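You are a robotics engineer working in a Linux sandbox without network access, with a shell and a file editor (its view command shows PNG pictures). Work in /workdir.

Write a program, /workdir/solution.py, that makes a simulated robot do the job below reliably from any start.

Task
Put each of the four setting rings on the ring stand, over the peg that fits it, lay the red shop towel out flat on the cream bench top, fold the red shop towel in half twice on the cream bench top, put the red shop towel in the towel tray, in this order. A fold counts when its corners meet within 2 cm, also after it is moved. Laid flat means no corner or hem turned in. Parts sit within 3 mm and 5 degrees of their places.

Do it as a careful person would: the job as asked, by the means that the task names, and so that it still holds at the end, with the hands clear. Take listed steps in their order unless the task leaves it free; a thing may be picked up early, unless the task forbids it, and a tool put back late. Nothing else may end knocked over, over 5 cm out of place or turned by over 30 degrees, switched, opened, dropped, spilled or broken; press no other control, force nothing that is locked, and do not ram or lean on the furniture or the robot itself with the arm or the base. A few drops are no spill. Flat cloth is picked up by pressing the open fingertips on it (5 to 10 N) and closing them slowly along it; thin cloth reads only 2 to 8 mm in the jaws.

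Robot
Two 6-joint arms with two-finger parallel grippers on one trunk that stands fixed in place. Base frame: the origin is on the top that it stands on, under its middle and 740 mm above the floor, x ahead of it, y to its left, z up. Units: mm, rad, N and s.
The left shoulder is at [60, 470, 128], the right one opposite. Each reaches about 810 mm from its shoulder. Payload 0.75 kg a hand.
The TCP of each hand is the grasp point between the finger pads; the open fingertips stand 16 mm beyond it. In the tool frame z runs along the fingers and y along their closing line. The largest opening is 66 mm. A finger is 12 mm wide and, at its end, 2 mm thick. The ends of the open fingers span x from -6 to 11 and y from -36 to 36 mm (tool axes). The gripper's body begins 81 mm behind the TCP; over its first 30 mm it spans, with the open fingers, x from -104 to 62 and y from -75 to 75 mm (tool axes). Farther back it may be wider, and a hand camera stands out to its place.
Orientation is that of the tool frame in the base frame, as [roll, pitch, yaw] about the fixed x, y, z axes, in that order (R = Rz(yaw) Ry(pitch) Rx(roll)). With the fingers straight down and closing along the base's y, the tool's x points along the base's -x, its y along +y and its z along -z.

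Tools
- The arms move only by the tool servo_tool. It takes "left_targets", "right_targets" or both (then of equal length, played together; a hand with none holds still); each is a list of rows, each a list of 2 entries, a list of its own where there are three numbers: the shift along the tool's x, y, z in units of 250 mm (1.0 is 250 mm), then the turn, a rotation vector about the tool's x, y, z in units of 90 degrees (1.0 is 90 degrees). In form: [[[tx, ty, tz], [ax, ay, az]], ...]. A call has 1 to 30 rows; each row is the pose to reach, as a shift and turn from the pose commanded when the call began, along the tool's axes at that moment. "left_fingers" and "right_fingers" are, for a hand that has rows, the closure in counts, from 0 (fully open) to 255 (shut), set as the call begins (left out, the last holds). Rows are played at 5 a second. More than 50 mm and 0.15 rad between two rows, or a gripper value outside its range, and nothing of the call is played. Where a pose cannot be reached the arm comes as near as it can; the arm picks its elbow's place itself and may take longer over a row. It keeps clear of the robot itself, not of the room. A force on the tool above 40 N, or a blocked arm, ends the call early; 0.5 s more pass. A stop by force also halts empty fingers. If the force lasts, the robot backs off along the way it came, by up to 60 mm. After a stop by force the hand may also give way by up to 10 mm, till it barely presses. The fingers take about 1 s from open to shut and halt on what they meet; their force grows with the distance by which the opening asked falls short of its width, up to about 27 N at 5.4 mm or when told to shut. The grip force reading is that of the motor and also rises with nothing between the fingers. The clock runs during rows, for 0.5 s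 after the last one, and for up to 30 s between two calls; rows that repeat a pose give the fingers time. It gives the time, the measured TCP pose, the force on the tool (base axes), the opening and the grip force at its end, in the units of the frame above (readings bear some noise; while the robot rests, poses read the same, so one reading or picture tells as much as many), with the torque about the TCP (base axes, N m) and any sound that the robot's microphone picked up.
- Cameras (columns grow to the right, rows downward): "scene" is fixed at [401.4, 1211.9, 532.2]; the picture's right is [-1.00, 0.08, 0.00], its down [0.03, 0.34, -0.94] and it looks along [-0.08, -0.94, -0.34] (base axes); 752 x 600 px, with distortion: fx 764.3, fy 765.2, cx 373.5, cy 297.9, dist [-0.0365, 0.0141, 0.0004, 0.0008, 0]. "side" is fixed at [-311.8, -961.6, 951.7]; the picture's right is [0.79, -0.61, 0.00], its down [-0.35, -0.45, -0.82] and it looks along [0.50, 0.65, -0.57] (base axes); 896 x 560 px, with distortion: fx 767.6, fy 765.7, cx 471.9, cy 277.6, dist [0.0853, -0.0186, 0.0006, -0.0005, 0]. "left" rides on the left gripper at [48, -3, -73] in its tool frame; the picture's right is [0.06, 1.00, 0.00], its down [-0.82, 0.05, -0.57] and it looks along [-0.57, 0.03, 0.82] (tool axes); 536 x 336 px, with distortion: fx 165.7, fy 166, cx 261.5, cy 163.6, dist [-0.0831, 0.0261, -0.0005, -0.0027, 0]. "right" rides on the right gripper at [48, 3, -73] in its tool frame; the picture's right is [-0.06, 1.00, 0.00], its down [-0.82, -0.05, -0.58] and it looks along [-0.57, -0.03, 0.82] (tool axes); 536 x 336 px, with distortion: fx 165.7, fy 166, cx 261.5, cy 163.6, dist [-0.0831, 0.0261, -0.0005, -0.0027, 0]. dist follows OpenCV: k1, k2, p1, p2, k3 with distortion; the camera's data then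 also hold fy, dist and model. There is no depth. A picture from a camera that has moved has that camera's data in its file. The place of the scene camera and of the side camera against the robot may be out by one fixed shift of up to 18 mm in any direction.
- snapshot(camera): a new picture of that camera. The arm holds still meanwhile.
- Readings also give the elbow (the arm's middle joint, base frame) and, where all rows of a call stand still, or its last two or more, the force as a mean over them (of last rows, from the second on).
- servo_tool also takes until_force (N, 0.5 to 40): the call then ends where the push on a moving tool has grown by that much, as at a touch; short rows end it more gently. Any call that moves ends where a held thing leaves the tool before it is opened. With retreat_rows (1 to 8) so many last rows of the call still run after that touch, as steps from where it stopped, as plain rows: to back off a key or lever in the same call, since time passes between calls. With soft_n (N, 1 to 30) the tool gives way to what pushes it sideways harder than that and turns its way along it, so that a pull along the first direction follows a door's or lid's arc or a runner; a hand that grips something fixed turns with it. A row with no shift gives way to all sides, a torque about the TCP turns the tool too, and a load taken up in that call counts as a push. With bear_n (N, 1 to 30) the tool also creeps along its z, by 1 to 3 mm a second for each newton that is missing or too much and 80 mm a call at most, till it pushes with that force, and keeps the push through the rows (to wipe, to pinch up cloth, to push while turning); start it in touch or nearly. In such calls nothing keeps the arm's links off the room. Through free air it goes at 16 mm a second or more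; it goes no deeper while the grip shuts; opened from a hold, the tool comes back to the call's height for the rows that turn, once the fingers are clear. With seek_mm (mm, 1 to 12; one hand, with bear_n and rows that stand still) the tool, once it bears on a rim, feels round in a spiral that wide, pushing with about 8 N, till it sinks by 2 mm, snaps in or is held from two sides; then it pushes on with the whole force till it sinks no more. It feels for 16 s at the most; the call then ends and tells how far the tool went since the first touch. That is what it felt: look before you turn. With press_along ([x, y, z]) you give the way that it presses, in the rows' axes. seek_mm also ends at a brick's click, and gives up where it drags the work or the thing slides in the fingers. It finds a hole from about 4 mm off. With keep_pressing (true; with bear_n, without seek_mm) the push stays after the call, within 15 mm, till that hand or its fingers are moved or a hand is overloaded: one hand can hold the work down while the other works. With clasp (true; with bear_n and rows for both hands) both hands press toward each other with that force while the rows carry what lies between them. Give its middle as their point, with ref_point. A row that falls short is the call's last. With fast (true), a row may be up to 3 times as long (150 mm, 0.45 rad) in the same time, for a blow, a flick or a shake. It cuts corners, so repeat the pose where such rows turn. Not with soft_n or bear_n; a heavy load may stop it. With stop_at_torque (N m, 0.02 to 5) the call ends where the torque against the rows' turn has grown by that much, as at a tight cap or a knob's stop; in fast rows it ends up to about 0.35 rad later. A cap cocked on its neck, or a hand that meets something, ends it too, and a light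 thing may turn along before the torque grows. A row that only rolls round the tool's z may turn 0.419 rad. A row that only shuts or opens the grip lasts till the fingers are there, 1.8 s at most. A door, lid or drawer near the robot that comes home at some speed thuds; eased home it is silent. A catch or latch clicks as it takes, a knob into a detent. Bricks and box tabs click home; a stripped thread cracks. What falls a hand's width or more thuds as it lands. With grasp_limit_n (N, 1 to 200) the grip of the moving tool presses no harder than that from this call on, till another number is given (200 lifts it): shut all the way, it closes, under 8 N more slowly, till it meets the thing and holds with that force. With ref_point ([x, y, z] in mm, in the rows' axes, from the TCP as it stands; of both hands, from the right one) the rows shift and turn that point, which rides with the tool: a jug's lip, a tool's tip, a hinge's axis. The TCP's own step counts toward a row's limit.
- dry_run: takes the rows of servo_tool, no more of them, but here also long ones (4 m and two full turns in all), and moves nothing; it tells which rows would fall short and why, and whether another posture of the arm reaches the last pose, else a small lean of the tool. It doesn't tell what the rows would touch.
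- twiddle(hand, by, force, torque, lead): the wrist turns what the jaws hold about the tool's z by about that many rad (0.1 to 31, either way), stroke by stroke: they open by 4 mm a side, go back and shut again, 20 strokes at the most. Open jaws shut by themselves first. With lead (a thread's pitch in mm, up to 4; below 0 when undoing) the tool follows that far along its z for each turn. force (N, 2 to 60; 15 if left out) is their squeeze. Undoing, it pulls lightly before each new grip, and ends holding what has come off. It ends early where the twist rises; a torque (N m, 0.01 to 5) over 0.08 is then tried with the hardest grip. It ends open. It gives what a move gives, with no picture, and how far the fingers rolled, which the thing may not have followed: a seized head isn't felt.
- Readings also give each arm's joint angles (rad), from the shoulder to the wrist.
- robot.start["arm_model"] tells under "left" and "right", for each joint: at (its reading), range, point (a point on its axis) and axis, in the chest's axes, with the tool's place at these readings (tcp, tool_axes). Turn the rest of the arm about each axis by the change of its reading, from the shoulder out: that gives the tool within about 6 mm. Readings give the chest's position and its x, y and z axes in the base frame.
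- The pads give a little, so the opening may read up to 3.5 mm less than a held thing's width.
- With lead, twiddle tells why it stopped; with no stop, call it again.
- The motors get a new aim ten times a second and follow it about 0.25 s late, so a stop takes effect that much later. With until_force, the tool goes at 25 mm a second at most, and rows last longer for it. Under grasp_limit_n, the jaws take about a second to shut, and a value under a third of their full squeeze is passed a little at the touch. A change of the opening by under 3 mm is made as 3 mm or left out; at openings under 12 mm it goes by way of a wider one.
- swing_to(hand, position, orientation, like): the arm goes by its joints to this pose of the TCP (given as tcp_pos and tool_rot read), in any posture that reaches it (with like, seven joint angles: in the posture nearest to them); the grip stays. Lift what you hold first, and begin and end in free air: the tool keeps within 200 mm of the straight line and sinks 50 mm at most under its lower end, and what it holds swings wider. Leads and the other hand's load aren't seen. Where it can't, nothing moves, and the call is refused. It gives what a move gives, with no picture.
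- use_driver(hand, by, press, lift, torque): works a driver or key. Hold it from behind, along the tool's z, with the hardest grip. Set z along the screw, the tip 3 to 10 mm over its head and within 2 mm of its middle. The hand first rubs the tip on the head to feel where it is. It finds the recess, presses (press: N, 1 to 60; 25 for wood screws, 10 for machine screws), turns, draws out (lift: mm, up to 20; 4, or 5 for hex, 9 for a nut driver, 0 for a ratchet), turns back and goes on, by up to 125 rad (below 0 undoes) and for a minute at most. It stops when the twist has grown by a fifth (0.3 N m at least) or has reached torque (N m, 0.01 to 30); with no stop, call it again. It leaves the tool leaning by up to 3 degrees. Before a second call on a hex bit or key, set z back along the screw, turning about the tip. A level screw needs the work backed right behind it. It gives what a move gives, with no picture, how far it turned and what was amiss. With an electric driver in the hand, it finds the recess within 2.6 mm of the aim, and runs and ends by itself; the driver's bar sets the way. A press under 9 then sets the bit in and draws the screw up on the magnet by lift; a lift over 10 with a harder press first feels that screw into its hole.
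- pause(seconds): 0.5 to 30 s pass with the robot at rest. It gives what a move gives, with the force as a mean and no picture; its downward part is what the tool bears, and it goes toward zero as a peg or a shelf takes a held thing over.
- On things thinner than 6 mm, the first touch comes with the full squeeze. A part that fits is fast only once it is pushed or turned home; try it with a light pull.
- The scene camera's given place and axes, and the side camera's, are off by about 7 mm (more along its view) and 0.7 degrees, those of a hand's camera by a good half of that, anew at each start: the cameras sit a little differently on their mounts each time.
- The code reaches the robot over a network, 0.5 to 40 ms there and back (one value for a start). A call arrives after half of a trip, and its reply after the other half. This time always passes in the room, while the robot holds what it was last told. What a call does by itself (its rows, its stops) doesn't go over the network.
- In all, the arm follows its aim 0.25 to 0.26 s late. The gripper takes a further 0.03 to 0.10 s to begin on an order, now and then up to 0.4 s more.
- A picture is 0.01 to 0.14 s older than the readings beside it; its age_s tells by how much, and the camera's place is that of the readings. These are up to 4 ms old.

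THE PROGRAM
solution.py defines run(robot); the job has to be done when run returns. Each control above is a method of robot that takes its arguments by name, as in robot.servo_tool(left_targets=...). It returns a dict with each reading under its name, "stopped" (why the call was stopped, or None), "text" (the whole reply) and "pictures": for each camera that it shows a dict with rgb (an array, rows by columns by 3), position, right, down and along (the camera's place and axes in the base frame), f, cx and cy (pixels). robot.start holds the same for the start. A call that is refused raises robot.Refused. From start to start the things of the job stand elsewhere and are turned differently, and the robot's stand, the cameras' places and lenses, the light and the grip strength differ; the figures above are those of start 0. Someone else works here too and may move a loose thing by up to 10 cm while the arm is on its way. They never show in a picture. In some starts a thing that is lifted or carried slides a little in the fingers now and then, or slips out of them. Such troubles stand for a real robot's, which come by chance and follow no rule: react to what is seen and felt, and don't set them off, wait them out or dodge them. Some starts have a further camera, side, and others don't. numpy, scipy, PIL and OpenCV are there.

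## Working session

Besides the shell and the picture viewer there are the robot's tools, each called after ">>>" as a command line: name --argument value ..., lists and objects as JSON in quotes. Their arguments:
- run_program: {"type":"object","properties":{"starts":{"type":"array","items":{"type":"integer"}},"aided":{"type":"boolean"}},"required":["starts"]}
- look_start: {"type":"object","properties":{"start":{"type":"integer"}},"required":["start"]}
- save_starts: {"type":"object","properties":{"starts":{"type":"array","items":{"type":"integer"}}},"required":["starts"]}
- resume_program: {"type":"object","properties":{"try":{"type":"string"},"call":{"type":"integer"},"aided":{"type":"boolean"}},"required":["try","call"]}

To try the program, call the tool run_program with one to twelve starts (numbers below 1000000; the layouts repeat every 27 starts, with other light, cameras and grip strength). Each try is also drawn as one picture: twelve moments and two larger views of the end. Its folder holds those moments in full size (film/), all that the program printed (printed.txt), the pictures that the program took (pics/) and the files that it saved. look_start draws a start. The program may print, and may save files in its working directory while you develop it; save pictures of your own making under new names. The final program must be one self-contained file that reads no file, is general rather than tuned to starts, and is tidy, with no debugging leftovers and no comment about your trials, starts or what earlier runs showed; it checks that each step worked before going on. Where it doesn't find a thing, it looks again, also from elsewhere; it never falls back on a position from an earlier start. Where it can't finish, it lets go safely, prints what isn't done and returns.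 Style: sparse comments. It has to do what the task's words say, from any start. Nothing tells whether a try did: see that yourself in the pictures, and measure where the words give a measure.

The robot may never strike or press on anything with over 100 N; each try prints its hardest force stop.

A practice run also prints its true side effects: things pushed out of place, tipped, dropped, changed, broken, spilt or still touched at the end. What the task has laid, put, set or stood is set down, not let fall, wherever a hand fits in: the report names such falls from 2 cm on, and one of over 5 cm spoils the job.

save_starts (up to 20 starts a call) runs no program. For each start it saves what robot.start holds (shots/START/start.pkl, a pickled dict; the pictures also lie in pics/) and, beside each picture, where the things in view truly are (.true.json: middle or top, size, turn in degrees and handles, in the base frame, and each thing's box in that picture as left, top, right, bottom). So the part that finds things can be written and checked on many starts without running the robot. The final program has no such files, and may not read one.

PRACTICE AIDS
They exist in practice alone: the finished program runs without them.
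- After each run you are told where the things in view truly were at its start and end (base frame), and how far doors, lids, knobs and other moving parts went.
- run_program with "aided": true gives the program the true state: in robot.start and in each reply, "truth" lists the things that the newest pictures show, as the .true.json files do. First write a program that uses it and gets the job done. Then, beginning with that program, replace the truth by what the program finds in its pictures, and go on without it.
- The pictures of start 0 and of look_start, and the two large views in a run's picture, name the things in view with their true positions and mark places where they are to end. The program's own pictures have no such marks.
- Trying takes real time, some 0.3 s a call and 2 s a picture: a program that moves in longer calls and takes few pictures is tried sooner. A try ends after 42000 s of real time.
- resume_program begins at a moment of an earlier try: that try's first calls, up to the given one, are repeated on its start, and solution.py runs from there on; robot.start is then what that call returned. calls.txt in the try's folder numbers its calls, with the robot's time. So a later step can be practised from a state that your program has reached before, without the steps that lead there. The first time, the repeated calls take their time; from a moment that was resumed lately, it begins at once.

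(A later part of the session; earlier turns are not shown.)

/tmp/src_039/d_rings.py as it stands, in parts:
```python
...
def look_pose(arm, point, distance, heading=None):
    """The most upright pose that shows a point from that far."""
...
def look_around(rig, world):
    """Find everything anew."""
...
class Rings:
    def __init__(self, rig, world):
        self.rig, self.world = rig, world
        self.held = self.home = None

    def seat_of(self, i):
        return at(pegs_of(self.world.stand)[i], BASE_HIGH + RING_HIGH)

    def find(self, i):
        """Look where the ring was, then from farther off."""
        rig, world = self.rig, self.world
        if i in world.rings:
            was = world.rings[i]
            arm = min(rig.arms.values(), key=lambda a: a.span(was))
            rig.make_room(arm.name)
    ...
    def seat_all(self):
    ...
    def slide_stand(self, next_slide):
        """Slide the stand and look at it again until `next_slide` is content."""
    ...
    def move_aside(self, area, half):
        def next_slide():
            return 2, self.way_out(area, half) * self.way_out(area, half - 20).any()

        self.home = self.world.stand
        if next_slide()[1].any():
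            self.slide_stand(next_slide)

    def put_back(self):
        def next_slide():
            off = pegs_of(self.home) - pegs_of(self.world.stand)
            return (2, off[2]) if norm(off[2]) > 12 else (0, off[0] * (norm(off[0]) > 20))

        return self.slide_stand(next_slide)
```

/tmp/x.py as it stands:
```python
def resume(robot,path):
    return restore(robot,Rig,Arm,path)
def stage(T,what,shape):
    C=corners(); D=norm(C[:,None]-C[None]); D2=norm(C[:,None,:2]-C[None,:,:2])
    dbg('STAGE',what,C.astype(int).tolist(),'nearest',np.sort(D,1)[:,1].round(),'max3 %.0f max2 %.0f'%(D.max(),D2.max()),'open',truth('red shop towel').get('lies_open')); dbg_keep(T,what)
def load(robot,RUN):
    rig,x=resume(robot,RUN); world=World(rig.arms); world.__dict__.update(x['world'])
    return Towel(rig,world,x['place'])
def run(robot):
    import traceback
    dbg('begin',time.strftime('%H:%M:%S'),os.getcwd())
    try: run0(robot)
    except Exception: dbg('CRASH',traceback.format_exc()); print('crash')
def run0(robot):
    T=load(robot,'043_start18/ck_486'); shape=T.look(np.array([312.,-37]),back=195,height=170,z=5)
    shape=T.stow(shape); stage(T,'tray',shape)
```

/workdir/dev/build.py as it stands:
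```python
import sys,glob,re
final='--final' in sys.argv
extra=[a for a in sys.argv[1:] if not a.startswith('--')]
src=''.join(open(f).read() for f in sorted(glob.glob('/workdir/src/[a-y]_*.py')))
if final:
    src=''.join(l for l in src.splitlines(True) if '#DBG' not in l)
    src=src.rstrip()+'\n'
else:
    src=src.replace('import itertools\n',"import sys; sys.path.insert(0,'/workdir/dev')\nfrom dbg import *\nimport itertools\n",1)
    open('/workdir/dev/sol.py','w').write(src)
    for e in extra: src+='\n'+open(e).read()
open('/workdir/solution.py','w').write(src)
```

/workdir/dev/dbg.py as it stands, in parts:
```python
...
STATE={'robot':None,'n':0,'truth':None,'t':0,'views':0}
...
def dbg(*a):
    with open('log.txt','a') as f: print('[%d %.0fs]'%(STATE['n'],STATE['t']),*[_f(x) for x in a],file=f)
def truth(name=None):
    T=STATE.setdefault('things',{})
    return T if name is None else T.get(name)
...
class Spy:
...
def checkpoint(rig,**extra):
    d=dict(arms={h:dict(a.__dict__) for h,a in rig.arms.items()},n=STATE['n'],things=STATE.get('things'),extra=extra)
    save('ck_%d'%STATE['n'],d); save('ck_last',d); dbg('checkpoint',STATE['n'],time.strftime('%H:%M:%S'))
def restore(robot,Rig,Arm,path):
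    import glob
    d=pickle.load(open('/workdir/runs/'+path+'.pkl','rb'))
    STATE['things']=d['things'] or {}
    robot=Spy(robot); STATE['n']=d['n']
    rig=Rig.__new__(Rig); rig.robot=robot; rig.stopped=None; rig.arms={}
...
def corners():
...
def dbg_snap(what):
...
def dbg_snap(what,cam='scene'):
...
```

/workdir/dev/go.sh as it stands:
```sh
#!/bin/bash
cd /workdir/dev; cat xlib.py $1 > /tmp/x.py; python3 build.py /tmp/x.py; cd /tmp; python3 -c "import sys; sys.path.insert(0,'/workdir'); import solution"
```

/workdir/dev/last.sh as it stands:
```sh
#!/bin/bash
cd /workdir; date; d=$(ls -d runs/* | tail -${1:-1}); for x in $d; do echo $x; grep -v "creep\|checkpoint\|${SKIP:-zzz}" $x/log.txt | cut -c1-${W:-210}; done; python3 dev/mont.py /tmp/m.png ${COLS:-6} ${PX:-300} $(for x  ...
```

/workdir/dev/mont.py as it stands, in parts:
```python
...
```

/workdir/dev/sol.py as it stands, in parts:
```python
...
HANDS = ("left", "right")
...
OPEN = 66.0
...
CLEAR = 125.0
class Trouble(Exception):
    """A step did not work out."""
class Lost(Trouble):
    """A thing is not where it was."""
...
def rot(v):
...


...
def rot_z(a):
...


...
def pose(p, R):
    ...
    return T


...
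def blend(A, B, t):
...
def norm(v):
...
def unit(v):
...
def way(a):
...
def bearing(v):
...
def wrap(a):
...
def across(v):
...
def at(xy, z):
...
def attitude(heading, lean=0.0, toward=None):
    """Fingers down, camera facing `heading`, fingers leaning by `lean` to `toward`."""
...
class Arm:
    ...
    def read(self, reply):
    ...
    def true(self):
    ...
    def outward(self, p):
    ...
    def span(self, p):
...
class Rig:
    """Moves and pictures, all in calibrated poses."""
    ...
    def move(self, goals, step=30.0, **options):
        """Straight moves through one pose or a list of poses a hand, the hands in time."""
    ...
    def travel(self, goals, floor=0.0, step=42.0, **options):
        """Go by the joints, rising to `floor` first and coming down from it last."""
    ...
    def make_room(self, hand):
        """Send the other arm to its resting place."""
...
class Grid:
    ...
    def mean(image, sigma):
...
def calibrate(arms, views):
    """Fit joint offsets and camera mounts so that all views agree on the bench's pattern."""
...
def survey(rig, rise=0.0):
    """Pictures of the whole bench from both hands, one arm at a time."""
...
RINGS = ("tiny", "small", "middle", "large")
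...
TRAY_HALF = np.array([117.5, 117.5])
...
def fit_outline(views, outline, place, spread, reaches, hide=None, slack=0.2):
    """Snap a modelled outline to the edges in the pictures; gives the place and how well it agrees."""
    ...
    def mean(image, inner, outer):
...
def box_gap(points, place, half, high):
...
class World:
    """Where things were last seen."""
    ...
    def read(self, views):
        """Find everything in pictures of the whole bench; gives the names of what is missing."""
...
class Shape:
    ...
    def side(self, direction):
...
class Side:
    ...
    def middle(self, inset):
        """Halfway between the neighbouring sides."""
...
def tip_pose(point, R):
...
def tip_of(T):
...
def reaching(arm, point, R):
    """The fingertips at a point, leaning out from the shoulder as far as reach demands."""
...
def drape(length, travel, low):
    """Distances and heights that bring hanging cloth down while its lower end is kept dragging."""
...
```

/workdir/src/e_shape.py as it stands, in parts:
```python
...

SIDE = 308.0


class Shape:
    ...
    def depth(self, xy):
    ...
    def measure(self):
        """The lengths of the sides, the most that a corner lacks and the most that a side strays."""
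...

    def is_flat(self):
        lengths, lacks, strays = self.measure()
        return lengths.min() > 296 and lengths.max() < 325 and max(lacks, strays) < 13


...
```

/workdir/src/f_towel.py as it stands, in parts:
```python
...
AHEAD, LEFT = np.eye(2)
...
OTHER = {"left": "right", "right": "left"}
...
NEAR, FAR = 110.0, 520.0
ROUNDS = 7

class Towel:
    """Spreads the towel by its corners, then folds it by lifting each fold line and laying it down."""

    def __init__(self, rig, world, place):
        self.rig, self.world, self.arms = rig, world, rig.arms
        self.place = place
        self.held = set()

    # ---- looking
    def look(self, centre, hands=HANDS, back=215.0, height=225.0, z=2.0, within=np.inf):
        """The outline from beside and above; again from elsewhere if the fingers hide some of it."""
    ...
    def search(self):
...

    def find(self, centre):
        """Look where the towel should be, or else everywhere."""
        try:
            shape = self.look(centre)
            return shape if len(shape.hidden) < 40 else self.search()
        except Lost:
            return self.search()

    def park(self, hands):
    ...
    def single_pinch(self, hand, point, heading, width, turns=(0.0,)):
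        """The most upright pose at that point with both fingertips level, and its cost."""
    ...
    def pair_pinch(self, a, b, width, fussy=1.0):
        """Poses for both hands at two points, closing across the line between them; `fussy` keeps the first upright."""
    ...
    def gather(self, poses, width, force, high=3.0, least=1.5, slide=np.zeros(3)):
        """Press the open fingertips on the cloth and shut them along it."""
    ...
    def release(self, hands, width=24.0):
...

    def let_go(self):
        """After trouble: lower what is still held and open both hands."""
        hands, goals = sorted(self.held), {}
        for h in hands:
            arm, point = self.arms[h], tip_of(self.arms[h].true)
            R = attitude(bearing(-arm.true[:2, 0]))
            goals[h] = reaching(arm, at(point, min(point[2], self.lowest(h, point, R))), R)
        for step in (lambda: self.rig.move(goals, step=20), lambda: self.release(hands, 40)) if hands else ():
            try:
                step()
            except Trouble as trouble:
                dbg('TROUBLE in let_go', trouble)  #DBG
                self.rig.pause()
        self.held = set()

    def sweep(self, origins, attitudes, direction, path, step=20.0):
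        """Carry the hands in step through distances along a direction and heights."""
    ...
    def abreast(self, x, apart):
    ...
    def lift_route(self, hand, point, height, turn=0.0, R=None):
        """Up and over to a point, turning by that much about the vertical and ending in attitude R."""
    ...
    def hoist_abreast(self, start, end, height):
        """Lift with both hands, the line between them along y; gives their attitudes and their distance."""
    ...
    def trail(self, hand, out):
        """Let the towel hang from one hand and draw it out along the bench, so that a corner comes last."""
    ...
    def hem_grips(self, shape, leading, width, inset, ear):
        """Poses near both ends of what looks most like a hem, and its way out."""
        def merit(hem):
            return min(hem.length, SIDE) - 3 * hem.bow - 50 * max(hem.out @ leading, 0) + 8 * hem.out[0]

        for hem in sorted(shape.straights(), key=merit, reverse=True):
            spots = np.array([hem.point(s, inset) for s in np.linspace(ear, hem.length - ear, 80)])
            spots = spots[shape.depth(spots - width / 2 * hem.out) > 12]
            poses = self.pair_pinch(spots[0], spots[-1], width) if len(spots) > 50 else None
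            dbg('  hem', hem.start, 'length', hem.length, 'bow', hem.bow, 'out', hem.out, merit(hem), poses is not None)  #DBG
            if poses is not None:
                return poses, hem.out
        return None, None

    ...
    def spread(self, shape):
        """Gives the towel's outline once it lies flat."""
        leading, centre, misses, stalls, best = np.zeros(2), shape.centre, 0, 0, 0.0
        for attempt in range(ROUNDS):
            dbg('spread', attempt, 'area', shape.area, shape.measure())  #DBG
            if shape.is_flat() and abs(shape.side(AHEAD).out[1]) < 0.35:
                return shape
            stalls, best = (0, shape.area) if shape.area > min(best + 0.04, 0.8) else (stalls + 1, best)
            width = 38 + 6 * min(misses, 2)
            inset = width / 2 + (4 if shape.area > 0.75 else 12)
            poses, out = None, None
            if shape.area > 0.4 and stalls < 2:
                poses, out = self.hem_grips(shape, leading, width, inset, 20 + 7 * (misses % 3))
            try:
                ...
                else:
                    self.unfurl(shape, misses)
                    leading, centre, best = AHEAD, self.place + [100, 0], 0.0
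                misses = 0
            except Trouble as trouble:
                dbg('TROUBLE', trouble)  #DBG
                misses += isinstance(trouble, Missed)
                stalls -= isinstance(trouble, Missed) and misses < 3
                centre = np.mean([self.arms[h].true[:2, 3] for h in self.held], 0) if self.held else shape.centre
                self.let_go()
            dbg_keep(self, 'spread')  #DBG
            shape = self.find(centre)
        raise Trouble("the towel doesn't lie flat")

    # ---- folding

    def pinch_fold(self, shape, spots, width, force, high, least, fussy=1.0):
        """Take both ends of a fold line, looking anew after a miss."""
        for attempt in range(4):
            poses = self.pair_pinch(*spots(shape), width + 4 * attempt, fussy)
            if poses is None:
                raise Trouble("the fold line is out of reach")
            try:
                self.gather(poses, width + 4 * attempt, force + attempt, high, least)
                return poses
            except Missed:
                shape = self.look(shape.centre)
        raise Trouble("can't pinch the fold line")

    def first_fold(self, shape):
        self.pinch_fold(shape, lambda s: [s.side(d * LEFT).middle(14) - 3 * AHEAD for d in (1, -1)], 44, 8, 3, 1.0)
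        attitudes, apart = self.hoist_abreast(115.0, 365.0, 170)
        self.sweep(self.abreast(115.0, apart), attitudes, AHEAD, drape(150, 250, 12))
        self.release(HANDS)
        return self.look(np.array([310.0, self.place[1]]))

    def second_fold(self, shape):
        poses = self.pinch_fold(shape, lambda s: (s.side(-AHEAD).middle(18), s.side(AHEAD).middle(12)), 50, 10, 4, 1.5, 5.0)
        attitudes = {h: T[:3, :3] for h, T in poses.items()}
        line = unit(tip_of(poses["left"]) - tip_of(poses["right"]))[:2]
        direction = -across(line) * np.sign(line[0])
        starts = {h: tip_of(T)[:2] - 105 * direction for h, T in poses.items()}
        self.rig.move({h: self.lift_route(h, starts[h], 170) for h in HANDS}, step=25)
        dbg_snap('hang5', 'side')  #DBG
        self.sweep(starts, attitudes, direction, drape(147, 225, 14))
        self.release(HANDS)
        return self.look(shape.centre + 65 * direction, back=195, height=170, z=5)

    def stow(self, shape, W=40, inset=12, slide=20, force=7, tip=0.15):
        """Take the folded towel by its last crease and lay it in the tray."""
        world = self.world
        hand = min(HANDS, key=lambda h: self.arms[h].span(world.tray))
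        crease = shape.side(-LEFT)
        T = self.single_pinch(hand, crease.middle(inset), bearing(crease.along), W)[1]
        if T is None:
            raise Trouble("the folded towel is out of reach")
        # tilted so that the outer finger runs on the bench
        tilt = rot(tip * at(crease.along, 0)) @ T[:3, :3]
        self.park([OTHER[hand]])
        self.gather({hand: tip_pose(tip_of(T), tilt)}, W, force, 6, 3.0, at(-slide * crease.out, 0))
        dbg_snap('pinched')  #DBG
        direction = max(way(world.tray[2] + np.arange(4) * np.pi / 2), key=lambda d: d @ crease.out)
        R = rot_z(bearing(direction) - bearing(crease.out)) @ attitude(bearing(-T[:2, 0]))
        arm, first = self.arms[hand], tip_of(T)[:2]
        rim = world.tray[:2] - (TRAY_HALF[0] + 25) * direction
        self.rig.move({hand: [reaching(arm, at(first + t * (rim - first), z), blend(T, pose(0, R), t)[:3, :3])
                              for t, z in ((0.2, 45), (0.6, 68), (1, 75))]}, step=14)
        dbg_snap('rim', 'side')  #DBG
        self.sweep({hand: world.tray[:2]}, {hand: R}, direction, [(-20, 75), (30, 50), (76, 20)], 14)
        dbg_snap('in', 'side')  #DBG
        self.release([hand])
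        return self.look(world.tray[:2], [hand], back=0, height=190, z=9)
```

```bash
cd /workdir && python3 - <<'E'
import re
s=open('src/f_towel.py').read()
i=s.index('    def stow(')
s=s[:i]+'''    def stow(self, shape, W=42, inset=7, slide=0, force=7, tip=0.12, top=190, first_s=-98, travel=180, low=18):
        """Take the folded towel by its last crease and lay it in the tray."""
        world = self.world
        hand = min(HANDS, key=lambda h: self.arms[h].span(world.tray))
        crease = shape.side(-LEFT)
        T = self.single_pinch(hand, crease.middle(inset), bearing(crease.along), W)[1]
        if T is None:
            raise Trouble("the folded towel is out of reach")
        # tilted so that the outer finger runs on the bench
        tilt = rot(tip * at(crease.along, 0)) @ T[:3, :3]
        self.park([OTHER[hand]])
        self.gather({hand: tip_pose(tip_of(T), tilt)}, W, force, 6, 3.0, at(-slide * crease.out, 0))
        dbg_snap('pinched')  #DBG
        direction = max(way(world.tray[2] + np.arange(4) * np.pi / 2), key=lambda d: d @ crease.out)
        turn = wrap(bearing(direction) - bearing(crease.out))
        R = rot_z(turn) @ attitude(bearing(-T[:2, 0]))
        start = world.tray[:2] + first_s * direction
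        self.rig.move({hand: self.lift_route(hand, start - 50 * direction, top, turn, R)}, step=20)
        dbg_snap('hang6')  #DBG
        self.sweep({hand: start}, {hand: R}, direction, [(0, top - 10)] + list(drape(148, travel, low)), 14)
        dbg_snap('in')  #DBG
        self.release([hand])
        return self.look(world.tray[:2], [hand], back=0, height=190, z=9)
'''
open('src/f_towel.py','w').write(s)
E
cat >> dev/dbg.py <<'E'
def NEXT():
    L=open('/tmp/queue.txt').read().splitlines(); open('/tmp/queue.txt','w').write('\n'.join(L[1:])+'\n'); dbg('VARIANT',L[0]); return eval('dict(%s)'%L[0])
E
cat > dev/x_e5.py <<'E'
def run0(robot):
    T=load(robot,'043_start18/ck_486'); shape=T.look(np.array([312.,-37]),back=195,height=170,z=5)
    shape=T.stow(shape,**NEXT()); stage(T,'tray',shape)
E
printf 'W=42\nW=28,inset=3,tip=0.25\n' > /tmp/queue.txt; dev/go.sh x_e5.py
```

```text
(no output)
```

>>> resume_program --try "043_start18" --call 486 --aided true

```text
start 18: the program ran to its end; ended at 785 s after 20 calls; force stops 0; side effects: none; picture: runs/046_start18/film.png
truly, at the start (base frame, mm): ring stand middle [573.0, 352.0, 21.0], turned 25.0 degrees; tiny setting ring middle [565.0, -458.0, 8.0], turned 111.0 degrees; small setting ring middle [625.0, -298.0, 8.0], turned -117.0 degrees; middle setting ring middle [292.0, -130.0, 8.0], turned 80.0 degrees; large setting ring middle [575.0, 195.0, 8.0], turned 143.0 degrees; red shop towel middle [279.0, 414.0, 19.0], its own corners [[271.0, 399.0, 1.0], [239.0, 345.0, 12.0], [203.0, 372.0, 10.0], [316.0, 544.0, 1.0]], 22% lying open; cream bench top top [335.0, 30.0, 0.0], turned -90.0 degrees; towel tray top [320.0, -320.0, 4.0], turned -90.0 degrees; towel tray middle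 [320.0, -320.0, 15.0], turned -90.0 degrees
truly, at the end (base frame, mm): ring stand middle [577.0, 351.0, 21.0], turned 25.0 degrees; tiny setting ring middle [494.0, 312.0, 28.0], turned -145.0 degrees; small setting ring middle [540.0, 334.0, 28.0], turned -30.0 degrees; middle setting ring middle [593.0, 359.0, 28.0], turned 143.0 degrees; large setting ring middle [653.0, 387.0, 28.0], turned -153.0 degrees; red shop towel middle [317.0, -346.0, 8.0], its own corners [[224.0, -295.0, 6.0], [245.0, -272.0, 5.0], [239.0, -270.0, 7.0], [250.0, -265.0, 13.0]], 28% lying open; cream bench top top [335.0, 30.0, 0.0], turned -90.0 degrees; towel tray top [320.0, -320.0, 4.0], turned -90.0 degrees; towel tray middle [320.0, -320.0, 15.0], turned -90.0 degrees
```

>>> resume_program --try "043_start18" --call 486 --aided true

```text
start 18: the program ran to its end; ended at 786 s after 18 calls; force stops 0; side effects: none; picture: runs/047_start18/film.png
truly, at the start (base frame, mm): ring stand middle [573.0, 352.0, 21.0], turned 25.0 degrees; tiny setting ring middle [565.0, -458.0, 8.0], turned 111.0 degrees; small setting ring middle [625.0, -298.0, 8.0], turned -117.0 degrees; middle setting ring middle [292.0, -130.0, 8.0], turned 80.0 degrees; large setting ring middle [575.0, 195.0, 8.0], turned 143.0 degrees; red shop towel middle [279.0, 414.0, 19.0], its own corners [[271.0, 399.0, 1.0], [239.0, 345.0, 12.0], [203.0, 372.0, 10.0], [316.0, 544.0, 1.0]], 22% lying open; cream bench top top [335.0, 30.0, 0.0], turned -90.0 degrees; towel tray top [320.0, -320.0, 4.0], turned -90.0 degrees; towel tray middle [320.0, -320.0, 15.0], turned -90.0 degrees
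truly, at the end (base frame, mm): ring stand middle [577.0, 351.0, 21.0], turned 25.0 degrees; tiny setting ring middle [494.0, 312.0, 28.0], turned -145.0 degrees; small setting ring middle [540.0, 334.0, 28.0], turned -30.0 degrees; middle setting ring middle [593.0, 359.0, 28.0], turned 143.0 degrees; large setting ring middle [653.0, 387.0, 28.0], turned -153.0 degrees; red shop towel middle [320.0, -339.0, 11.0], its own corners [[251.0, -261.0, 11.0], [266.0, -267.0, 5.0], [246.0, -264.0, 5.0], [256.0, -256.0, 9.0]], 25% lying open; cream bench top top [335.0, 30.0, 0.0], turned -90.0 degrees; towel tray top [320.0, -320.0, 4.0], turned -90.0 degrees; towel tray middle [320.0, -320.0, 15.0], turned -90.0 degrees
```

```bash
cd /workdir && SKIP="shape area" dev/last.sh 2
```

```text
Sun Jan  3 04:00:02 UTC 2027
runs/046_start18
[0 0s] begin 03:56:51 /workdir/runs/046_start18
[489 750s] VARIANT W=42
[492 761s]   hover right at [ 301. -107.] err [-1.4 -0.4  7.7] closing 0.4 lean 0.12 F 2.04 w 41.80
[493 763s]   pressed right at [ 301. -107.] err [-1.  -0.3  2.4] closing -0.1 lean 0.12 F 9.39 w 41.40
[494 765s]   shut right at [ 301. -107.] err [-1.4  0.1  2.7] closing 0.3 lean 0.12 F 9.47 w 9.60
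[496 766s]   pinched [[231, 14, 7], [240, 29, 1], [243, 37, 3], [249, 40, 5]]
[498 769s]   hang6 [[256, -135, 64], [258, -182, 41], [261, -164, 39], [265, -165, 37]]
[500 776s]   in [[224, -295, 6], [245, -272, 5], [239, -270, 7], [250, -264, 13]]
[506 785s] STAGE tray [[224, -295, 6], [245, -272, 5], [239, -270, 7], [250, -265, 13]] nearest [29.  7.  7. 12.] max3 40 max2 40 open 0.28
runs/047_start18
[0 0s] begin 03:58:32 /workdir/runs/047_start18
[489 750s] VARIANT W=28,inset=3,tip=0.25
[492 762s]   hover right at [ 300. -111.] err [-1.1 -0.7  8. ] closing 1.2 lean 0.25 F 2.11 w 27.80
[493 764s]   pressed right at [ 300. -111.] err [-1.  -0.8  3.6] closing -0.0 lean 0.25 F 9.83 w 27.40
[494 767s]   shut right at [ 300. -111.] err [-1.   0.   3.1] closing 0.7 lean 0.25 F 8.85 w 4.10
[496 768s]   pinched [[244, 32, 7], [241, 27, 1], [244, 34, 3], [249, 38, 5]]
[498 771s]   hang6 [[259, -165, 49], [267, -186, 39], [266, -177, 37], [269, -166, 38]]
[500 778s]   in [[252, -261, 10], [266, -267, 5], [246, -264, 5], [257, -256, 8]]
[504 786s] STAGE tray [[251, -261, 11], [266, -267, 5], [246, -264, 5], [256, -256, 9]] nearest [ 7. 15.  8.  7.] max3 20 max2 20 open 0.25
```

View /tmp/m.png

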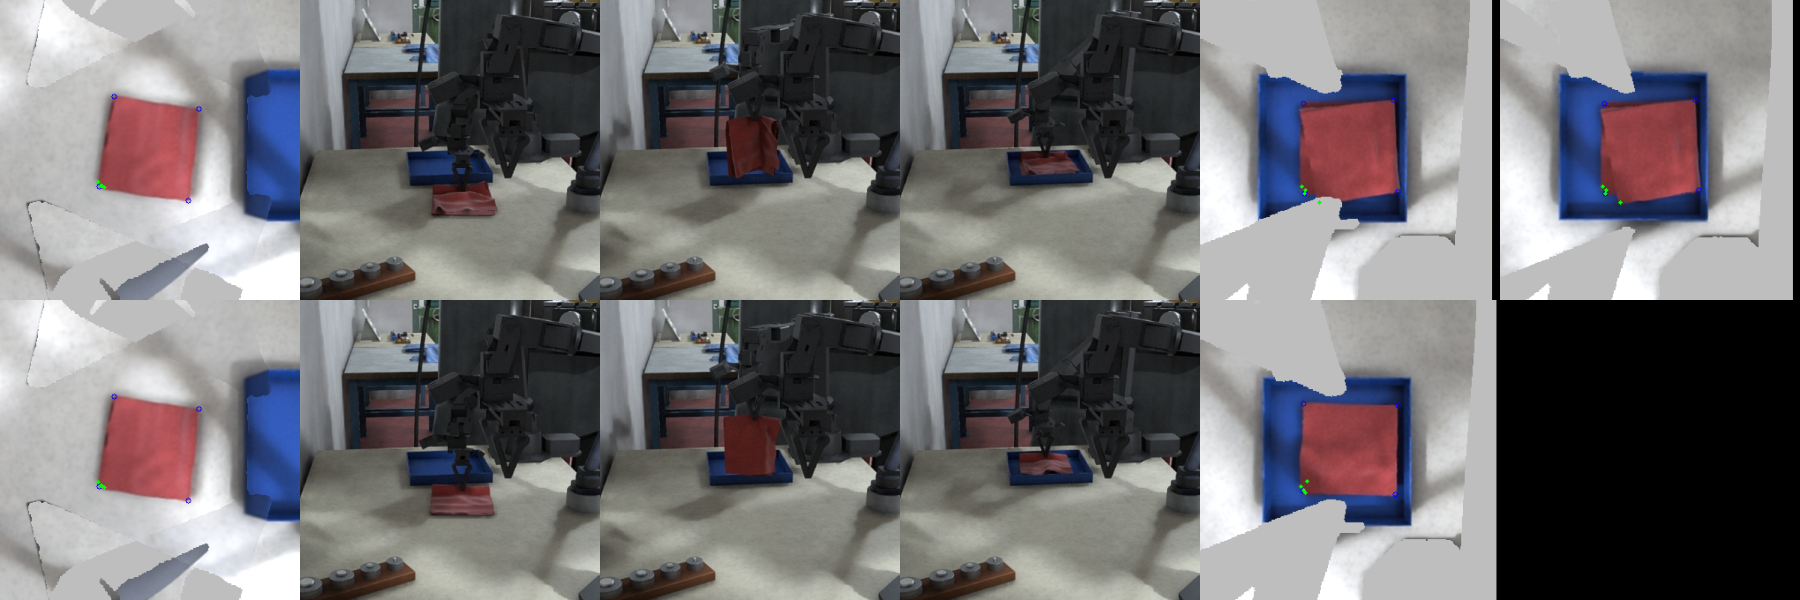

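```bash
cd /workdir && python3 - <<'E'
s=open('src/f_towel.py').read()
s=s.replace("top=190, first_s=-98, travel=180, low=18):","top=190, first_s=-98, travel=180, low=18, drag=None):")
s=s.replace('''        self.rig.move({hand: self.lift_route(hand, start - 50''','''        if drag:
            arm, first = self.arms[hand], tip_of(T)[:2]
            rim = world.tray[:2] - (TRAY_HALF[0] + 25) * direction
            self.rig.move({hand: [reaching(arm, at(first + t * (rim - first), z * top), blend(T, pose(0, R), t)[:3, :3])
                                  for t, z in ((0.2, 0.6), (0.6, 0.9), (1, 1))]}, step=14)
            dbg_snap('rim')  #DBG
            self.sweep({hand: world.tray[:2]}, {hand: R}, direction, drag, 14)
            dbg_snap('in')  #DBG
            self.release([hand])
            return self.look(world.tray[:2], [hand], back=0, height=190, z=9)
        self.rig.move({hand: self.lift_route(hand, start - 50''')
open('src/f_towel.py','w').write(s)
E
printf 'W=28,inset=3,tip=0.25,top=75,drag=[(-20,75),(30,50),(76,20)]\nW=28,inset=3,tip=0.25,top=110,drag=[(-20,110),(30,75),(76,20)]\nW=28,inset=3,tip=0.25,top=55,drag=[(-20,55),(30,45),(76,20)]\n' > /tmp/queue.txt; dev/go.sh x_e5.py
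```

```text
(no output)
```

>>> resume_program --try "043_start18" --call 486 --aided true

```text
start 18: the program ran to its end; ended at 782 s after 18 calls; force stops 0; side effects: none; picture: runs/048_start18/film.png
truly, at the start (base frame, mm): ring stand middle [573.0, 352.0, 21.0], turned 25.0 degrees; tiny setting ring middle [565.0, -458.0, 8.0], turned 111.0 degrees; small setting ring middle [625.0, -298.0, 8.0], turned -117.0 degrees; middle setting ring middle [292.0, -130.0, 8.0], turned 80.0 degrees; large setting ring middle [575.0, 195.0, 8.0], turned 143.0 degrees; red shop towel middle [279.0, 414.0, 19.0], its own corners [[271.0, 399.0, 1.0], [239.0, 345.0, 12.0], [203.0, 372.0, 10.0], [316.0, 544.0, 1.0]], 22% lying open; cream bench top top [335.0, 30.0, 0.0], turned -90.0 degrees; towel tray top [320.0, -320.0, 4.0], turned -90.0 degrees; towel tray middle [320.0, -320.0, 15.0], turned -90.0 degrees
truly, at the end (base frame, mm): ring stand middle [577.0, 351.0, 21.0], turned 25.0 degrees; tiny setting ring middle [494.0, 312.0, 28.0], turned -145.0 degrees; small setting ring middle [540.0, 334.0, 28.0], turned -30.0 degrees; middle setting ring middle [593.0, 359.0, 28.0], turned 143.0 degrees; large setting ring middle [653.0, 387.0, 28.0], turned -153.0 degrees; red shop towel middle [324.0, -334.0, 8.0], its own corners [[258.0, -252.0, 12.0], [254.0, -256.0, 5.0], [256.0, -252.0, 7.0], [260.0, -250.0, 9.0]], 26% lying open; cream bench top top [335.0, 30.0, 0.0], turned -90.0 degrees; towel tray top [320.0, -320.0, 4.0], turned -90.0 degrees; towel tray middle [320.0, -320.0, 15.0], turned -90.0 degrees
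```

>>> resume_program --try "043_start18" --call 486 --aided true

```text
start 18: the program ran to its end; ended at 783 s after 18 calls; force stops 0; side effects: none; picture: runs/049_start18/film.png
truly, at the start (base frame, mm): ring stand middle [573.0, 352.0, 21.0], turned 25.0 degrees; tiny setting ring middle [565.0, -458.0, 8.0], turned 111.0 degrees; small setting ring middle [625.0, -298.0, 8.0], turned -117.0 degrees; middle setting ring middle [292.0, -130.0, 8.0], turned 80.0 degrees; large setting ring middle [575.0, 195.0, 8.0], turned 143.0 degrees; red shop towel middle [279.0, 414.0, 19.0], its own corners [[271.0, 399.0, 1.0], [239.0, 345.0, 12.0], [203.0, 372.0, 10.0], [316.0, 544.0, 1.0]], 22% lying open; cream bench top top [335.0, 30.0, 0.0], turned -90.0 degrees; towel tray top [320.0, -320.0, 4.0], turned -90.0 degrees; towel tray middle [320.0, -320.0, 15.0], turned -90.0 degrees
truly, at the end (base frame, mm): ring stand middle [577.0, 351.0, 21.0], turned 25.0 degrees; tiny setting ring middle [494.0, 312.0, 28.0], turned -145.0 degrees; small setting ring middle [540.0, 334.0, 28.0], turned -30.0 degrees; middle setting ring middle [593.0, 359.0, 28.0], turned 143.0 degrees; large setting ring middle [653.0, 387.0, 28.0], turned -153.0 degrees; red shop towel middle [324.0, -333.0, 8.0], its own corners [[254.0, -253.0, 12.0], [252.0, -257.0, 5.0], [253.0, -253.0, 7.0], [257.0, -250.0, 10.0]], 26% lying open; cream bench top top [335.0, 30.0, 0.0], turned -90.0 degrees; towel tray top [320.0, -320.0, 4.0], turned -90.0 degrees; towel tray middle [320.0, -320.0, 15.0], turned -90.0 degrees
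```

>>> resume_program --try "043_start18" --call 486 --aided true

```text
start 18: the program ran to its end; ended at 783 s after 18 calls; force stops 0; side effects: none; picture: runs/050_start18/film.png
truly, at the start (base frame, mm): ring stand middle [573.0, 352.0, 21.0], turned 25.0 degrees; tiny setting ring middle [565.0, -458.0, 8.0], turned 111.0 degrees; small setting ring middle [625.0, -298.0, 8.0], turned -117.0 degrees; middle setting ring middle [292.0, -130.0, 8.0], turned 80.0 degrees; large setting ring middle [575.0, 195.0, 8.0], turned 143.0 degrees; red shop towel middle [279.0, 414.0, 19.0], its own corners [[271.0, 399.0, 1.0], [239.0, 345.0, 12.0], [203.0, 372.0, 10.0], [316.0, 544.0, 1.0]], 22% lying open; cream bench top top [335.0, 30.0, 0.0], turned -90.0 degrees; towel tray top [320.0, -320.0, 4.0], turned -90.0 degrees; towel tray middle [320.0, -320.0, 15.0], turned -90.0 degrees
truly, at the end (base frame, mm): ring stand middle [577.0, 351.0, 21.0], turned 25.0 degrees; tiny setting ring middle [494.0, 312.0, 28.0], turned -145.0 degrees; small setting ring middle [540.0, 334.0, 28.0], turned -30.0 degrees; middle setting ring middle [593.0, 359.0, 28.0], turned 143.0 degrees; large setting ring middle [653.0, 387.0, 28.0], turned -153.0 degrees; red shop towel middle [323.0, -332.0, 8.0], its own corners [[254.0, -252.0, 12.0], [250.0, -255.0, 5.0], [252.0, -252.0, 7.0], [256.0, -249.0, 10.0]], 26% lying open; cream bench top top [335.0, 30.0, 0.0], turned -90.0 degrees; towel tray top [320.0, -320.0, 4.0], turned -90.0 degrees; towel tray middle [320.0, -320.0, 15.0], turned -90.0 degrees
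```

```bash
cd /workdir && COLS=5 SKIP="shape area\|hover\|pressed" dev/last.sh 3
```

```text
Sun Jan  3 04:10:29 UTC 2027
runs/048_start18
[0 0s] begin 04:06:04 /workdir/runs/048_start18
[489 750s] VARIANT W=28,inset=3,tip=0.25,top=75,drag=[(-20,75),(30,50),(76,20)]
[494 767s]   shut right at [ 300. -111.] err [0.9 0.5 3.2] closing 1.4 lean 0.25 F 7.36 w 4.10
[496 768s]   pinched [[245, 33, 7], [241, 29, 1], [245, 36, 3], [250, 39, 5]]
[498 770s]   rim [[247, -79, 7], [244, -84, 1], [247, -76, 3], [251, -72, 5]]
[500 774s]   in [[258, -251, 12], [254, -256, 5], [256, -252, 7], [260, -250, 9]]
[504 782s] STAGE tray [[258, -252, 12], [254, -256, 5], [256, -252, 7], [260, -250, 9]] nearest [4. 5. 5. 4.] max3 9 max2 8 open 0.26
runs/049_start18
[0 0s] begin 04:07:33 /workdir/runs/049_start18
[489 750s] VARIANT W=28,inset=3,tip=0.25,top=110,drag=[(-20,110),(30,75),(76,20)]
[494 767s]   shut right at [ 300. -111.] err [-2.6 -0.2  3.8] closing 0.5 lean 0.25 F 9.20 w 4.10
[496 767s]   pinched [[244, 33, 7], [241, 28, 1], [244, 35, 3], [250, 39, 5]]
[498 770s]   rim [[249, -111, 7], [247, -119, 1], [250, -110, 3], [254, -106, 5]]
[500 775s]   in [[255, -253, 12], [252, -257, 5], [253, -253, 7], [257, -250, 9]]
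[504 783s] STAGE tray [[254, -253, 12], [252, -257, 5], [253, -253, 7], [257, -250, 10]] nearest [5. 5. 5. 5.] max3 10 max2 9 open 0.26
runs/050_start18
[0 0s] begin 04:09:07 /workdir/runs/050_start18
[489 750s] VARIANT W=28,inset=3,tip=0.25,top=55,drag=[(-20,55),(30,45),(76,20)]
[494 768s]   shut right at [ 300. -111.] err [1.1 1.4 3.3] closing 2.3 lean 0.25 F 8.75 w 4.10
[496 769s]   pinched [[245, 34, 7], [241, 29, 1], [245, 37, 3], [250, 40, 5]]
[498 771s]   rim [[246, -63, 7], [243, -68, 1], [246, -60, 3], [251, -56, 5]]
[500 775s]   in [[255, -251, 12], [250, -255, 5], [252, -252, 7], [256, -249, 9]]
[504 783s] STAGE tray [[254, -252, 12], [250, -255, 5], [252, -252, 7], [256, -249, 10]] nearest [4. 4. 4. 4.] max3 10 max2 8 open 0.26
```

```bash
cd /workdir && python3 - <<'E'
s=open('src/f_towel.py').read()
i=s.index('    # ---- folding')
s=s[:i]+'''    # ---- folding

    def pinch_fold(self, ends, width, force, high, least, fussy=1.0):
        poses = self.pair_pinch(*ends, width, fussy)
        if poses is None:
            raise Trouble("the fold line is out of reach")
        self.gather(poses, width, force, high, least)
        return poses

    def first_fold(self, shape, misses):
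        ends = [shape.side(d * LEFT).middle(14) - 3 * AHEAD for d in (1, -1)]
        self.pinch_fold(ends, 44 + 4 * misses, 8 + misses, 3, 1.0)
        attitudes, apart = self.hoist_abreast(115.0, 365.0, 170)
        self.sweep(self.abreast(115.0, apart), attitudes, AHEAD, drape(150, 250, 12))
        self.release(HANDS)
        return self.place + 30 * AHEAD

    def second_fold(self, shape, misses):
        ends = shape.side(-AHEAD).middle(18), shape.side(AHEAD).middle(12)
        poses = self.pinch_fold(ends, 50 + 4 * misses, 10 + misses, 4, 1.5, 5.0)
        attitudes = {h: T[:3, :3] for h, T in poses.items()}
        line = unit(tip_of(poses["left"]) - tip_of(poses["right"]))[:2]
        direction = -across(line) * np.sign(line[0])
        starts = {h: tip_of(T)[:2] - 105 * direction for h, T in poses.items()}
        self.rig.move({h: self.lift_route(h, starts[h], 170) for h in HANDS}, step=25)
        dbg_snap('hang5', 'side')  #DBG
        self.sweep(starts, attitudes, direction, drape(147, 225, 14))
        self.release(HANDS)
        return shape.centre + 65 * direction

    # ---- the tray

    def check_tray(self):
        rig, world, hand = self.rig, self.world, self.tray_hand
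        rig.make_room(hand)
        rig.travel({hand: look_pose(self.arms[hand], at(world.tray, 0), 230)}, floor=CLEAR, widths={hand: OPEN})
        place, agree, _ = fit_outline([rig.look(hand)], tray_outline, world.tray, (5, 5, 0.1), (14, 7, 3))
        dbg('tray', place - world.tray, agree, _)  #DBG
        if agree > 35:
            world.tray = place
        elif "tray" in look_around(rig, world):
            raise Lost("can't find the towel tray")

    def over_tray(self, xy):
        """How far inside the tray's rim."""
        return -box_gap(at(xy, 0), self.world.tray, TRAY_HALF, 1e3)

    def stow(self, shape, misses):
        """Take the folded towel by its last crease and draw it over the rim into the tray."""
        self.check_tray()
        hand, tray, crease, width = self.tray_hand, self.world.tray, shape.side(-LEFT), 28 + 3 * misses
        T = self.single_pinch(hand, crease.middle(3 + misses), bearing(crease.along), width)[1]
        if T is None:
            raise Trouble("the folded towel is out of reach")
        # a narrow bite with the outer finger on the bench doesn't pull the top layer back
        first = tip_of(T)[:2]
        self.gather({hand: tip_pose(at(first, 0), rot(0.25 * at(crease.along, 0)) @ T[:3, :3])}, width, 7, 6)
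        dbg_snap('pinched')  #DBG
        direction = max(way(tray[2] + np.arange(4) * np.pi / 2), key=lambda d: d @ crease.out)
        R = rot_z(bearing(direction) - bearing(crease.out)) @ attitude(bearing(-T[:2, 0]))
        rim = tray[:2] - (TRAY_HALF[0] + 25) * direction
        self.rig.move({hand: [reaching(self.arms[hand], at(first + t * (rim - first), z), blend(T, pose(0, R), t)[:3, :3])
                              for t, z in ((0.2, 45), (0.6, 68), (1, 75))]}, step=14)
        self.sweep({hand: tray[:2]}, {hand: R}, direction, [(-20, 75), (30, 50), (76, 20)], 14)
        self.release([hand])
        return tray[:2]

    def fetch(self, shape):
        """Take the towel off the tray again."""
        hand, inside = self.tray_hand, self.over_tray(shape.inside)
        best = np.minimum(shape.depth(shape.inside[::9]), np.abs(inside[::9]) - 20).argmax()
        spot = shape.inside[::9][best]
        heading = self.arms[hand].outward(spot)
        self.park([OTHER[hand]])
        self.gather({hand: reaching(self.arms[hand], at(spot, 4), attitude(heading))}, 50, 9, 14)
        self.trail(hand, AHEAD)
        self.release([hand], 40)

    # ---- step by step

    def inspect(self, centre, folds):
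        if self.over_tray(centre) > -30:
            self.park([OTHER[self.tray_hand]])
            return self.find(centre, hands=[self.tray_hand], back=15, z=9)
        return self.find(centre, back=195, height=170, z=5) if folds >= 2 else self.find(centre)

    def finish(self):
        """After each step the outline tells whether to go on, to try again or to begin anew."""
        shape, misses = self.search(), 0
        for _ in range(20):
            if self.folds is None:
                shape, self.folds, misses = self.spread(shape), 0, 0
                dbg_stage(self, 'flat', shape)  #DBG
            try:
                centre = (self.first_fold, self.second_fold, self.stow)[self.folds](shape, misses)
                aim, misses = self.folds + 1, misses + 1
            except Trouble as trouble:
                dbg('TROUBLE', trouble)  #DBG
                centre = self.last_held(shape)
                aim, misses = self.folds, misses + 1
                self.let_go()
            shape = self.inspect(centre, aim)
            dbg_stage(self, 'step%d' % aim, shape)  #DBG
            inside = self.over_tray(shape.rim)
            if self.folds == 2 and shape.is_folded(2) and inside.min() > 0:
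                self.stowed = True
                return
            if self.folds < 2 and aim > self.folds and shape.is_folded(aim):
                self.folds, misses = aim, 0
            elif misses > 3 or inside.max() > 0 or not shape.is_folded(self.folds):
                self.folds = None
        raise Trouble("the towel doesn't stay neatly folded")
'''
s=s.replace('''    def __init__(self, rig, world, place):
        self.rig, self.world, self.arms = rig, world, rig.arms
        self.place = place
        self.held = set()
''','''    def __init__(self, rig, world):
        self.rig, self.world, self.arms = rig, world, rig.arms
        self.held, self.folds, self.stowed = set(), None, False

    @property
    def place(self):
        """The middle of the working area, beside the tray."""
        return np.array([280.0, max(35.0, self.world.tray[1] + 321.5)])

    @property
    def tray_hand(self):
        return min(HANDS, key=lambda h: self.arms[h].span(self.world.tray))
''')
s=s.replace('''    def find(self, centre):
        """Look where the towel should be, or else everywhere."""
        try:
            shape = self.look(centre)
''','''    def find(self, centre, **view):
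        """Look where the towel should be, or else everywhere."""
        try:
            shape = self.look(centre, **view)
''')
s=s.replace('''    def let_go(self):
        """After trouble''','''    def last_held(self, shape):
        return np.mean([self.arms[h].true[:2, 3] for h in self.held], 0) if self.held else shape.centre

    def let_go(self):
        """After trouble''')
s=s.replace('''                centre = np.mean([self.arms[h].true[:2, 3] for h in self.held], 0) if self.held else shape.centre
''','''                centre = self.last_held(shape)
''')
s=s.replace('''            if shape.is_flat() and abs''','''            if shape.is_folded(0) and abs''')
s=s.replace('''            try:
                if poses is not None:
                    leading = self.lay_by_hem''','''            try:
                if np.mean(self.over_tray(shape.inside) > 0) > 0.2:
                    self.fetch(shape)
                    centre, best = self.place + [140, 0], 0.0
                elif poses is not None:
                    leading = self.lay_by_hem''')
s=s.replace("shape = self.find(centre)\n        raise Trouble(\"the towel doesn't lie flat\")","shape = self.inspect(centre, 0)\n        raise Trouble(\"the towel doesn't lie flat\")")
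s=s.replace("ROUNDS = 7","ROUNDS = 10")
open('src/f_towel.py','w').write(s)

s=open('src/e_shape.py').read()
s=s.replace('''    def is_flat(self):
        lengths, lacks, strays = self.measure()
        return lengths.min() > 296 and lengths.max() < 325 and max(lacks, strays) < 13
''','''    def is_folded(self, folds):
        """Whether this is the neat outline of the towel folded so many times."""
        lengths, lacks, strays = self.measure()
        low, high = np.transpose([HALF] * 2 * folds + [WHOLE] * (4 - 2 * folds))
        return np.all((np.sort(lengths) > low) & (np.sort(lengths) < high)) and max(lacks, strays) < (13, 16, 16)[folds]
''')
s=s.replace("SIDE = 308.0\n","SIDE = 308.0\nWHOLE, HALF = (296, 325), (138, 172)\n")
open('src/e_shape.py','w').write(s)

open('src/g_job.py','w').write('''

# ---------------------------------------------------------------- the job

def get_bearings(rig, world):
    for rise in (0, -40, 30):
        views = survey(rig, rise)
        if calibrate(rig.arms, views):
            missing = world.read(views)
            dbg('missing', missing)  #DBG
            if not {"bench", "tray", "stand"} & set(missing):
                return
    raise Trouble("can't make out the bench, the ring stand and the towel tray")


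def left_undone(world, towel):
    steps = [("the %s ring on its peg" % name, i in world.seated) for i, name in enumerate(RINGS)]
    steps += [("the towel laid flat", towel.folds is not None), ("the towel folded twice", towel.folds == 2),
              ("the towel in the tray", towel.stowed)]
    return [step for step, done in steps if not done]


def run(robot):
    robot = dbg_begin(robot)  #DBG
    rig = Rig(robot)
    world = World(rig.arms)
    rings, towel = Rings(rig, world), Towel(rig, world)

    def work():
        get_bearings(rig, world)
        rings.seat_all()
        dbg_keep(towel, 'rings', rings)  #DBG
        rings.move_aside(at(towel.place - [10, 0], 0), np.array([280, 235]))
        dbg_keep(towel, 'aside', rings)  #DBG
        towel.finish()

    for step in (work, rings.free_hand, towel.let_go, rings.put_back, lambda: towel.park(HANDS)):
        try:
            step()
        except Trouble as trouble:
            dbg('FAILED', trouble)  #DBG
            print("Stopped:", trouble)
    undone = left_undone(world, towel)
    dbg_end(world, rings, undone)  #DBG
    print("Not done: " + ", ".join(undone) if undone else "Done.")
''')
s=open('src/d_rings.py').read()
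s=s.replace('''        return self.slide_stand(next_slide)
''','''        if self.home is not None:
            self.world.heap = None
            if not self.slide_stand(next_slide):
                raise Trouble("the ring stand isn't back in its place")
''')
open('src/d_rings.py','w').write(s)
E
cat >> dev/dbg.py <<'E'
def dbg_begin(robot):
    dbg('begin',time.strftime('%H:%M:%S')); return Spy(robot)
def dbg_keep(t,what,rings=None):
    if rings is not None: STATE['rings']=rings
    r=STATE.get('rings')
    dbg('KEEP',what); checkpoint(t.rig,world=t.world.__dict__,folds=t.folds,what=what,home=None if r is None else r.home)
def dbg_stage(T,what,shape):
    C=corners(); D=np.linalg.norm(C[:,None]-C[None],axis=-1); L,a,b=shape.measure()
    dbg('STAGE',what,'near',np.sort(D,1)[:,1].round().astype(int).tolist(),'max %.0f'%D.max(),'open',(truth('red shop towel') or {}).get('lies_open'),'| seen',L.round().astype(int).tolist(),'lacks %.0f strays %.0f area %.3f'%(a,b,shape.area),'|',C.astype(int).tolist()); dbg_keep(T,what)
def dbg_end(world,rings,undone):
    dbg('END',undone,None if rings.home is None else world.stand-rings.home,time.strftime('%H:%M:%S'))
E
cat > dev/xlib.py <<'E'
def load(robot,RUN):
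    rig,x=restore(robot,Rig,Arm,RUN); world=World(rig.arms); world.__dict__.update(x['world'])
    T=Towel(rig,world); T.folds=x.get('folds'); T.rings=STATE['rings']=Rings(rig,world); T.rings.home=x.get('home')
    return T
run0=run
def run(robot):
    import traceback
    try: run0(robot)
    except Exception: dbg('CRASH',traceback.format_exc()); print('crash')
E
echo "" > dev/x_full.py; dev/go.sh x_full.py; cat dev/trace.py dev/batch.py dev/layouts.py; grep -n "self.place" src/f_towel.py | wc -l
```

```text
import sys,re,glob,numpy as np
run=sys.argv[1]
for s in sys.argv[2:]:
    print('==',s); C=None; out=''
    for l in open('/workdir/runs/%s_start%s/log.txt'%(run,s)):
        n=re.match(r'\[(\d+)',l); n=n.group(1) if n else ''
        if 'shape area' in l:
            m=re.search(r'true (\[\[.*\]\]) (\S+)',l); C=np.array(eval(m.group(1))); last=(n,m.group(2))
            out+=' <%s %s>'%last
        elif ' shut ' in l:
            m=re.search(r'shut (\w)\w+ at \[\s*(\S+)\s+(\S+?)\s*\].* w (\S+)',l); p=np.array([float(m.group(2)),float(m.group(3))])
            d=np.linalg.norm(C[:,:2]-p,axis=1); o=np.argsort(d)
            out+=' %s:%s w%.1f'%(m.group(1).upper(),','.join('c%d@%d'%(k,d[k]) for k in o if d[k]<85) or '-',float(m.group(4)))
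        elif 'stretch' in l:
            m=re.search(r'stretch \S+ (\S+) (\S+)',l); out+=' s%d>%d'%(float(m.group(1)),float(m.group(2)))
        elif 'TROUBLE' in l and C is not None: out+=' !'+l.split('TROUBLE')[1].strip()[:40]
        elif '] spread' in l: print(out); out='  #'
        elif 'STAGE' in l or 'FAILED' in l or 'CRASH' in l: print(out); out=''; print(l.strip()[:170])
    print(out)
"""batch.py RUN regex cols width : one row of pictures per start"""
import sys,glob,re,cv2,numpy as np
run,pat,cols,w=sys.argv[1],sys.argv[2],int(sys.argv[3]),int(sys.argv[4]); sel=sys.argv[5:]
rows=[]
for d in sorted(glob.glob('/workdir/runs/%s_start*'%run),key=lambda d:int(d.split('start')[-1])):
    s=d.split('start')[-1]
    if sel and s not in sel: continue
    F=[f for f in sorted(glob.glob(d+'/[0-9]*.png')) if re.search(pat,f.split('/')[-1])]
    ims=[]
    for f in F:
        im=cv2.resize(cv2.imread(f),(w,w),interpolation=cv2.INTER_AREA); cv2.putText(im,s+':'+f.split('/')[-1][:4].lstrip('0'),(2,12),0,0.42,(0,0,0),3); cv2.putText(im,s+':'+f.split('/')[-1][:4].lstrip('0'),(2,12),0,0.42,(0,255,255),1); ims.append(im)
    while len(ims)%cols or not ims: ims.append(np.zeros((w,w,3),np.uint8))
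    rows+=[np.hstack(ims[i:i+cols]) for i in range(0,len(ims),cols)]
cv2.imwrite('/tmp/m.png',np.vstack(rows)); print(len(rows),'rows')
import pickle, json, glob
for s in range(40):
    d=pickle.load(open(f'shots/{s}/start.pkl','rb'))
    T={}
    for f in glob.glob(f'shots/{s}/pics/*.true.json'):
        for t in json.load(open(f))['things']:
            T[t['name']+('_top' if 'top' in t else '')]=t
    def c(n): 
        t=T.get(n)
        if t is None: return '-'
        p=t.get('centre',t.get('top'))
        return '(%d,%d)'%(p[0],p[1])+(('y%d'%t['yaw']) if 'ring stand' in n or 'tray' in n or 'bench' in n else '')+(str([int(x) for x in t['size']]) if 'ring stand' in n or 'tray' in n or 'bench' in n else ('d%d'%t['size'][0] if 'size' in t else ''))
    print(s,list(d['pictures']),[int(x) for x in d['pictures']['scene']['position']],'st',c('ring stand'),*[c(n+' setting ring') for n in ('tiny','small','middle','large')],'tw',c('red shop towel'),T['red shop towel']['lies_open'],T['red shop towel']['top_z'],'tray',c('towel tray'),c('cream bench top_top'), [n for n in T if not any(k in n for k in ('ring','towel','bench'))])
6
```

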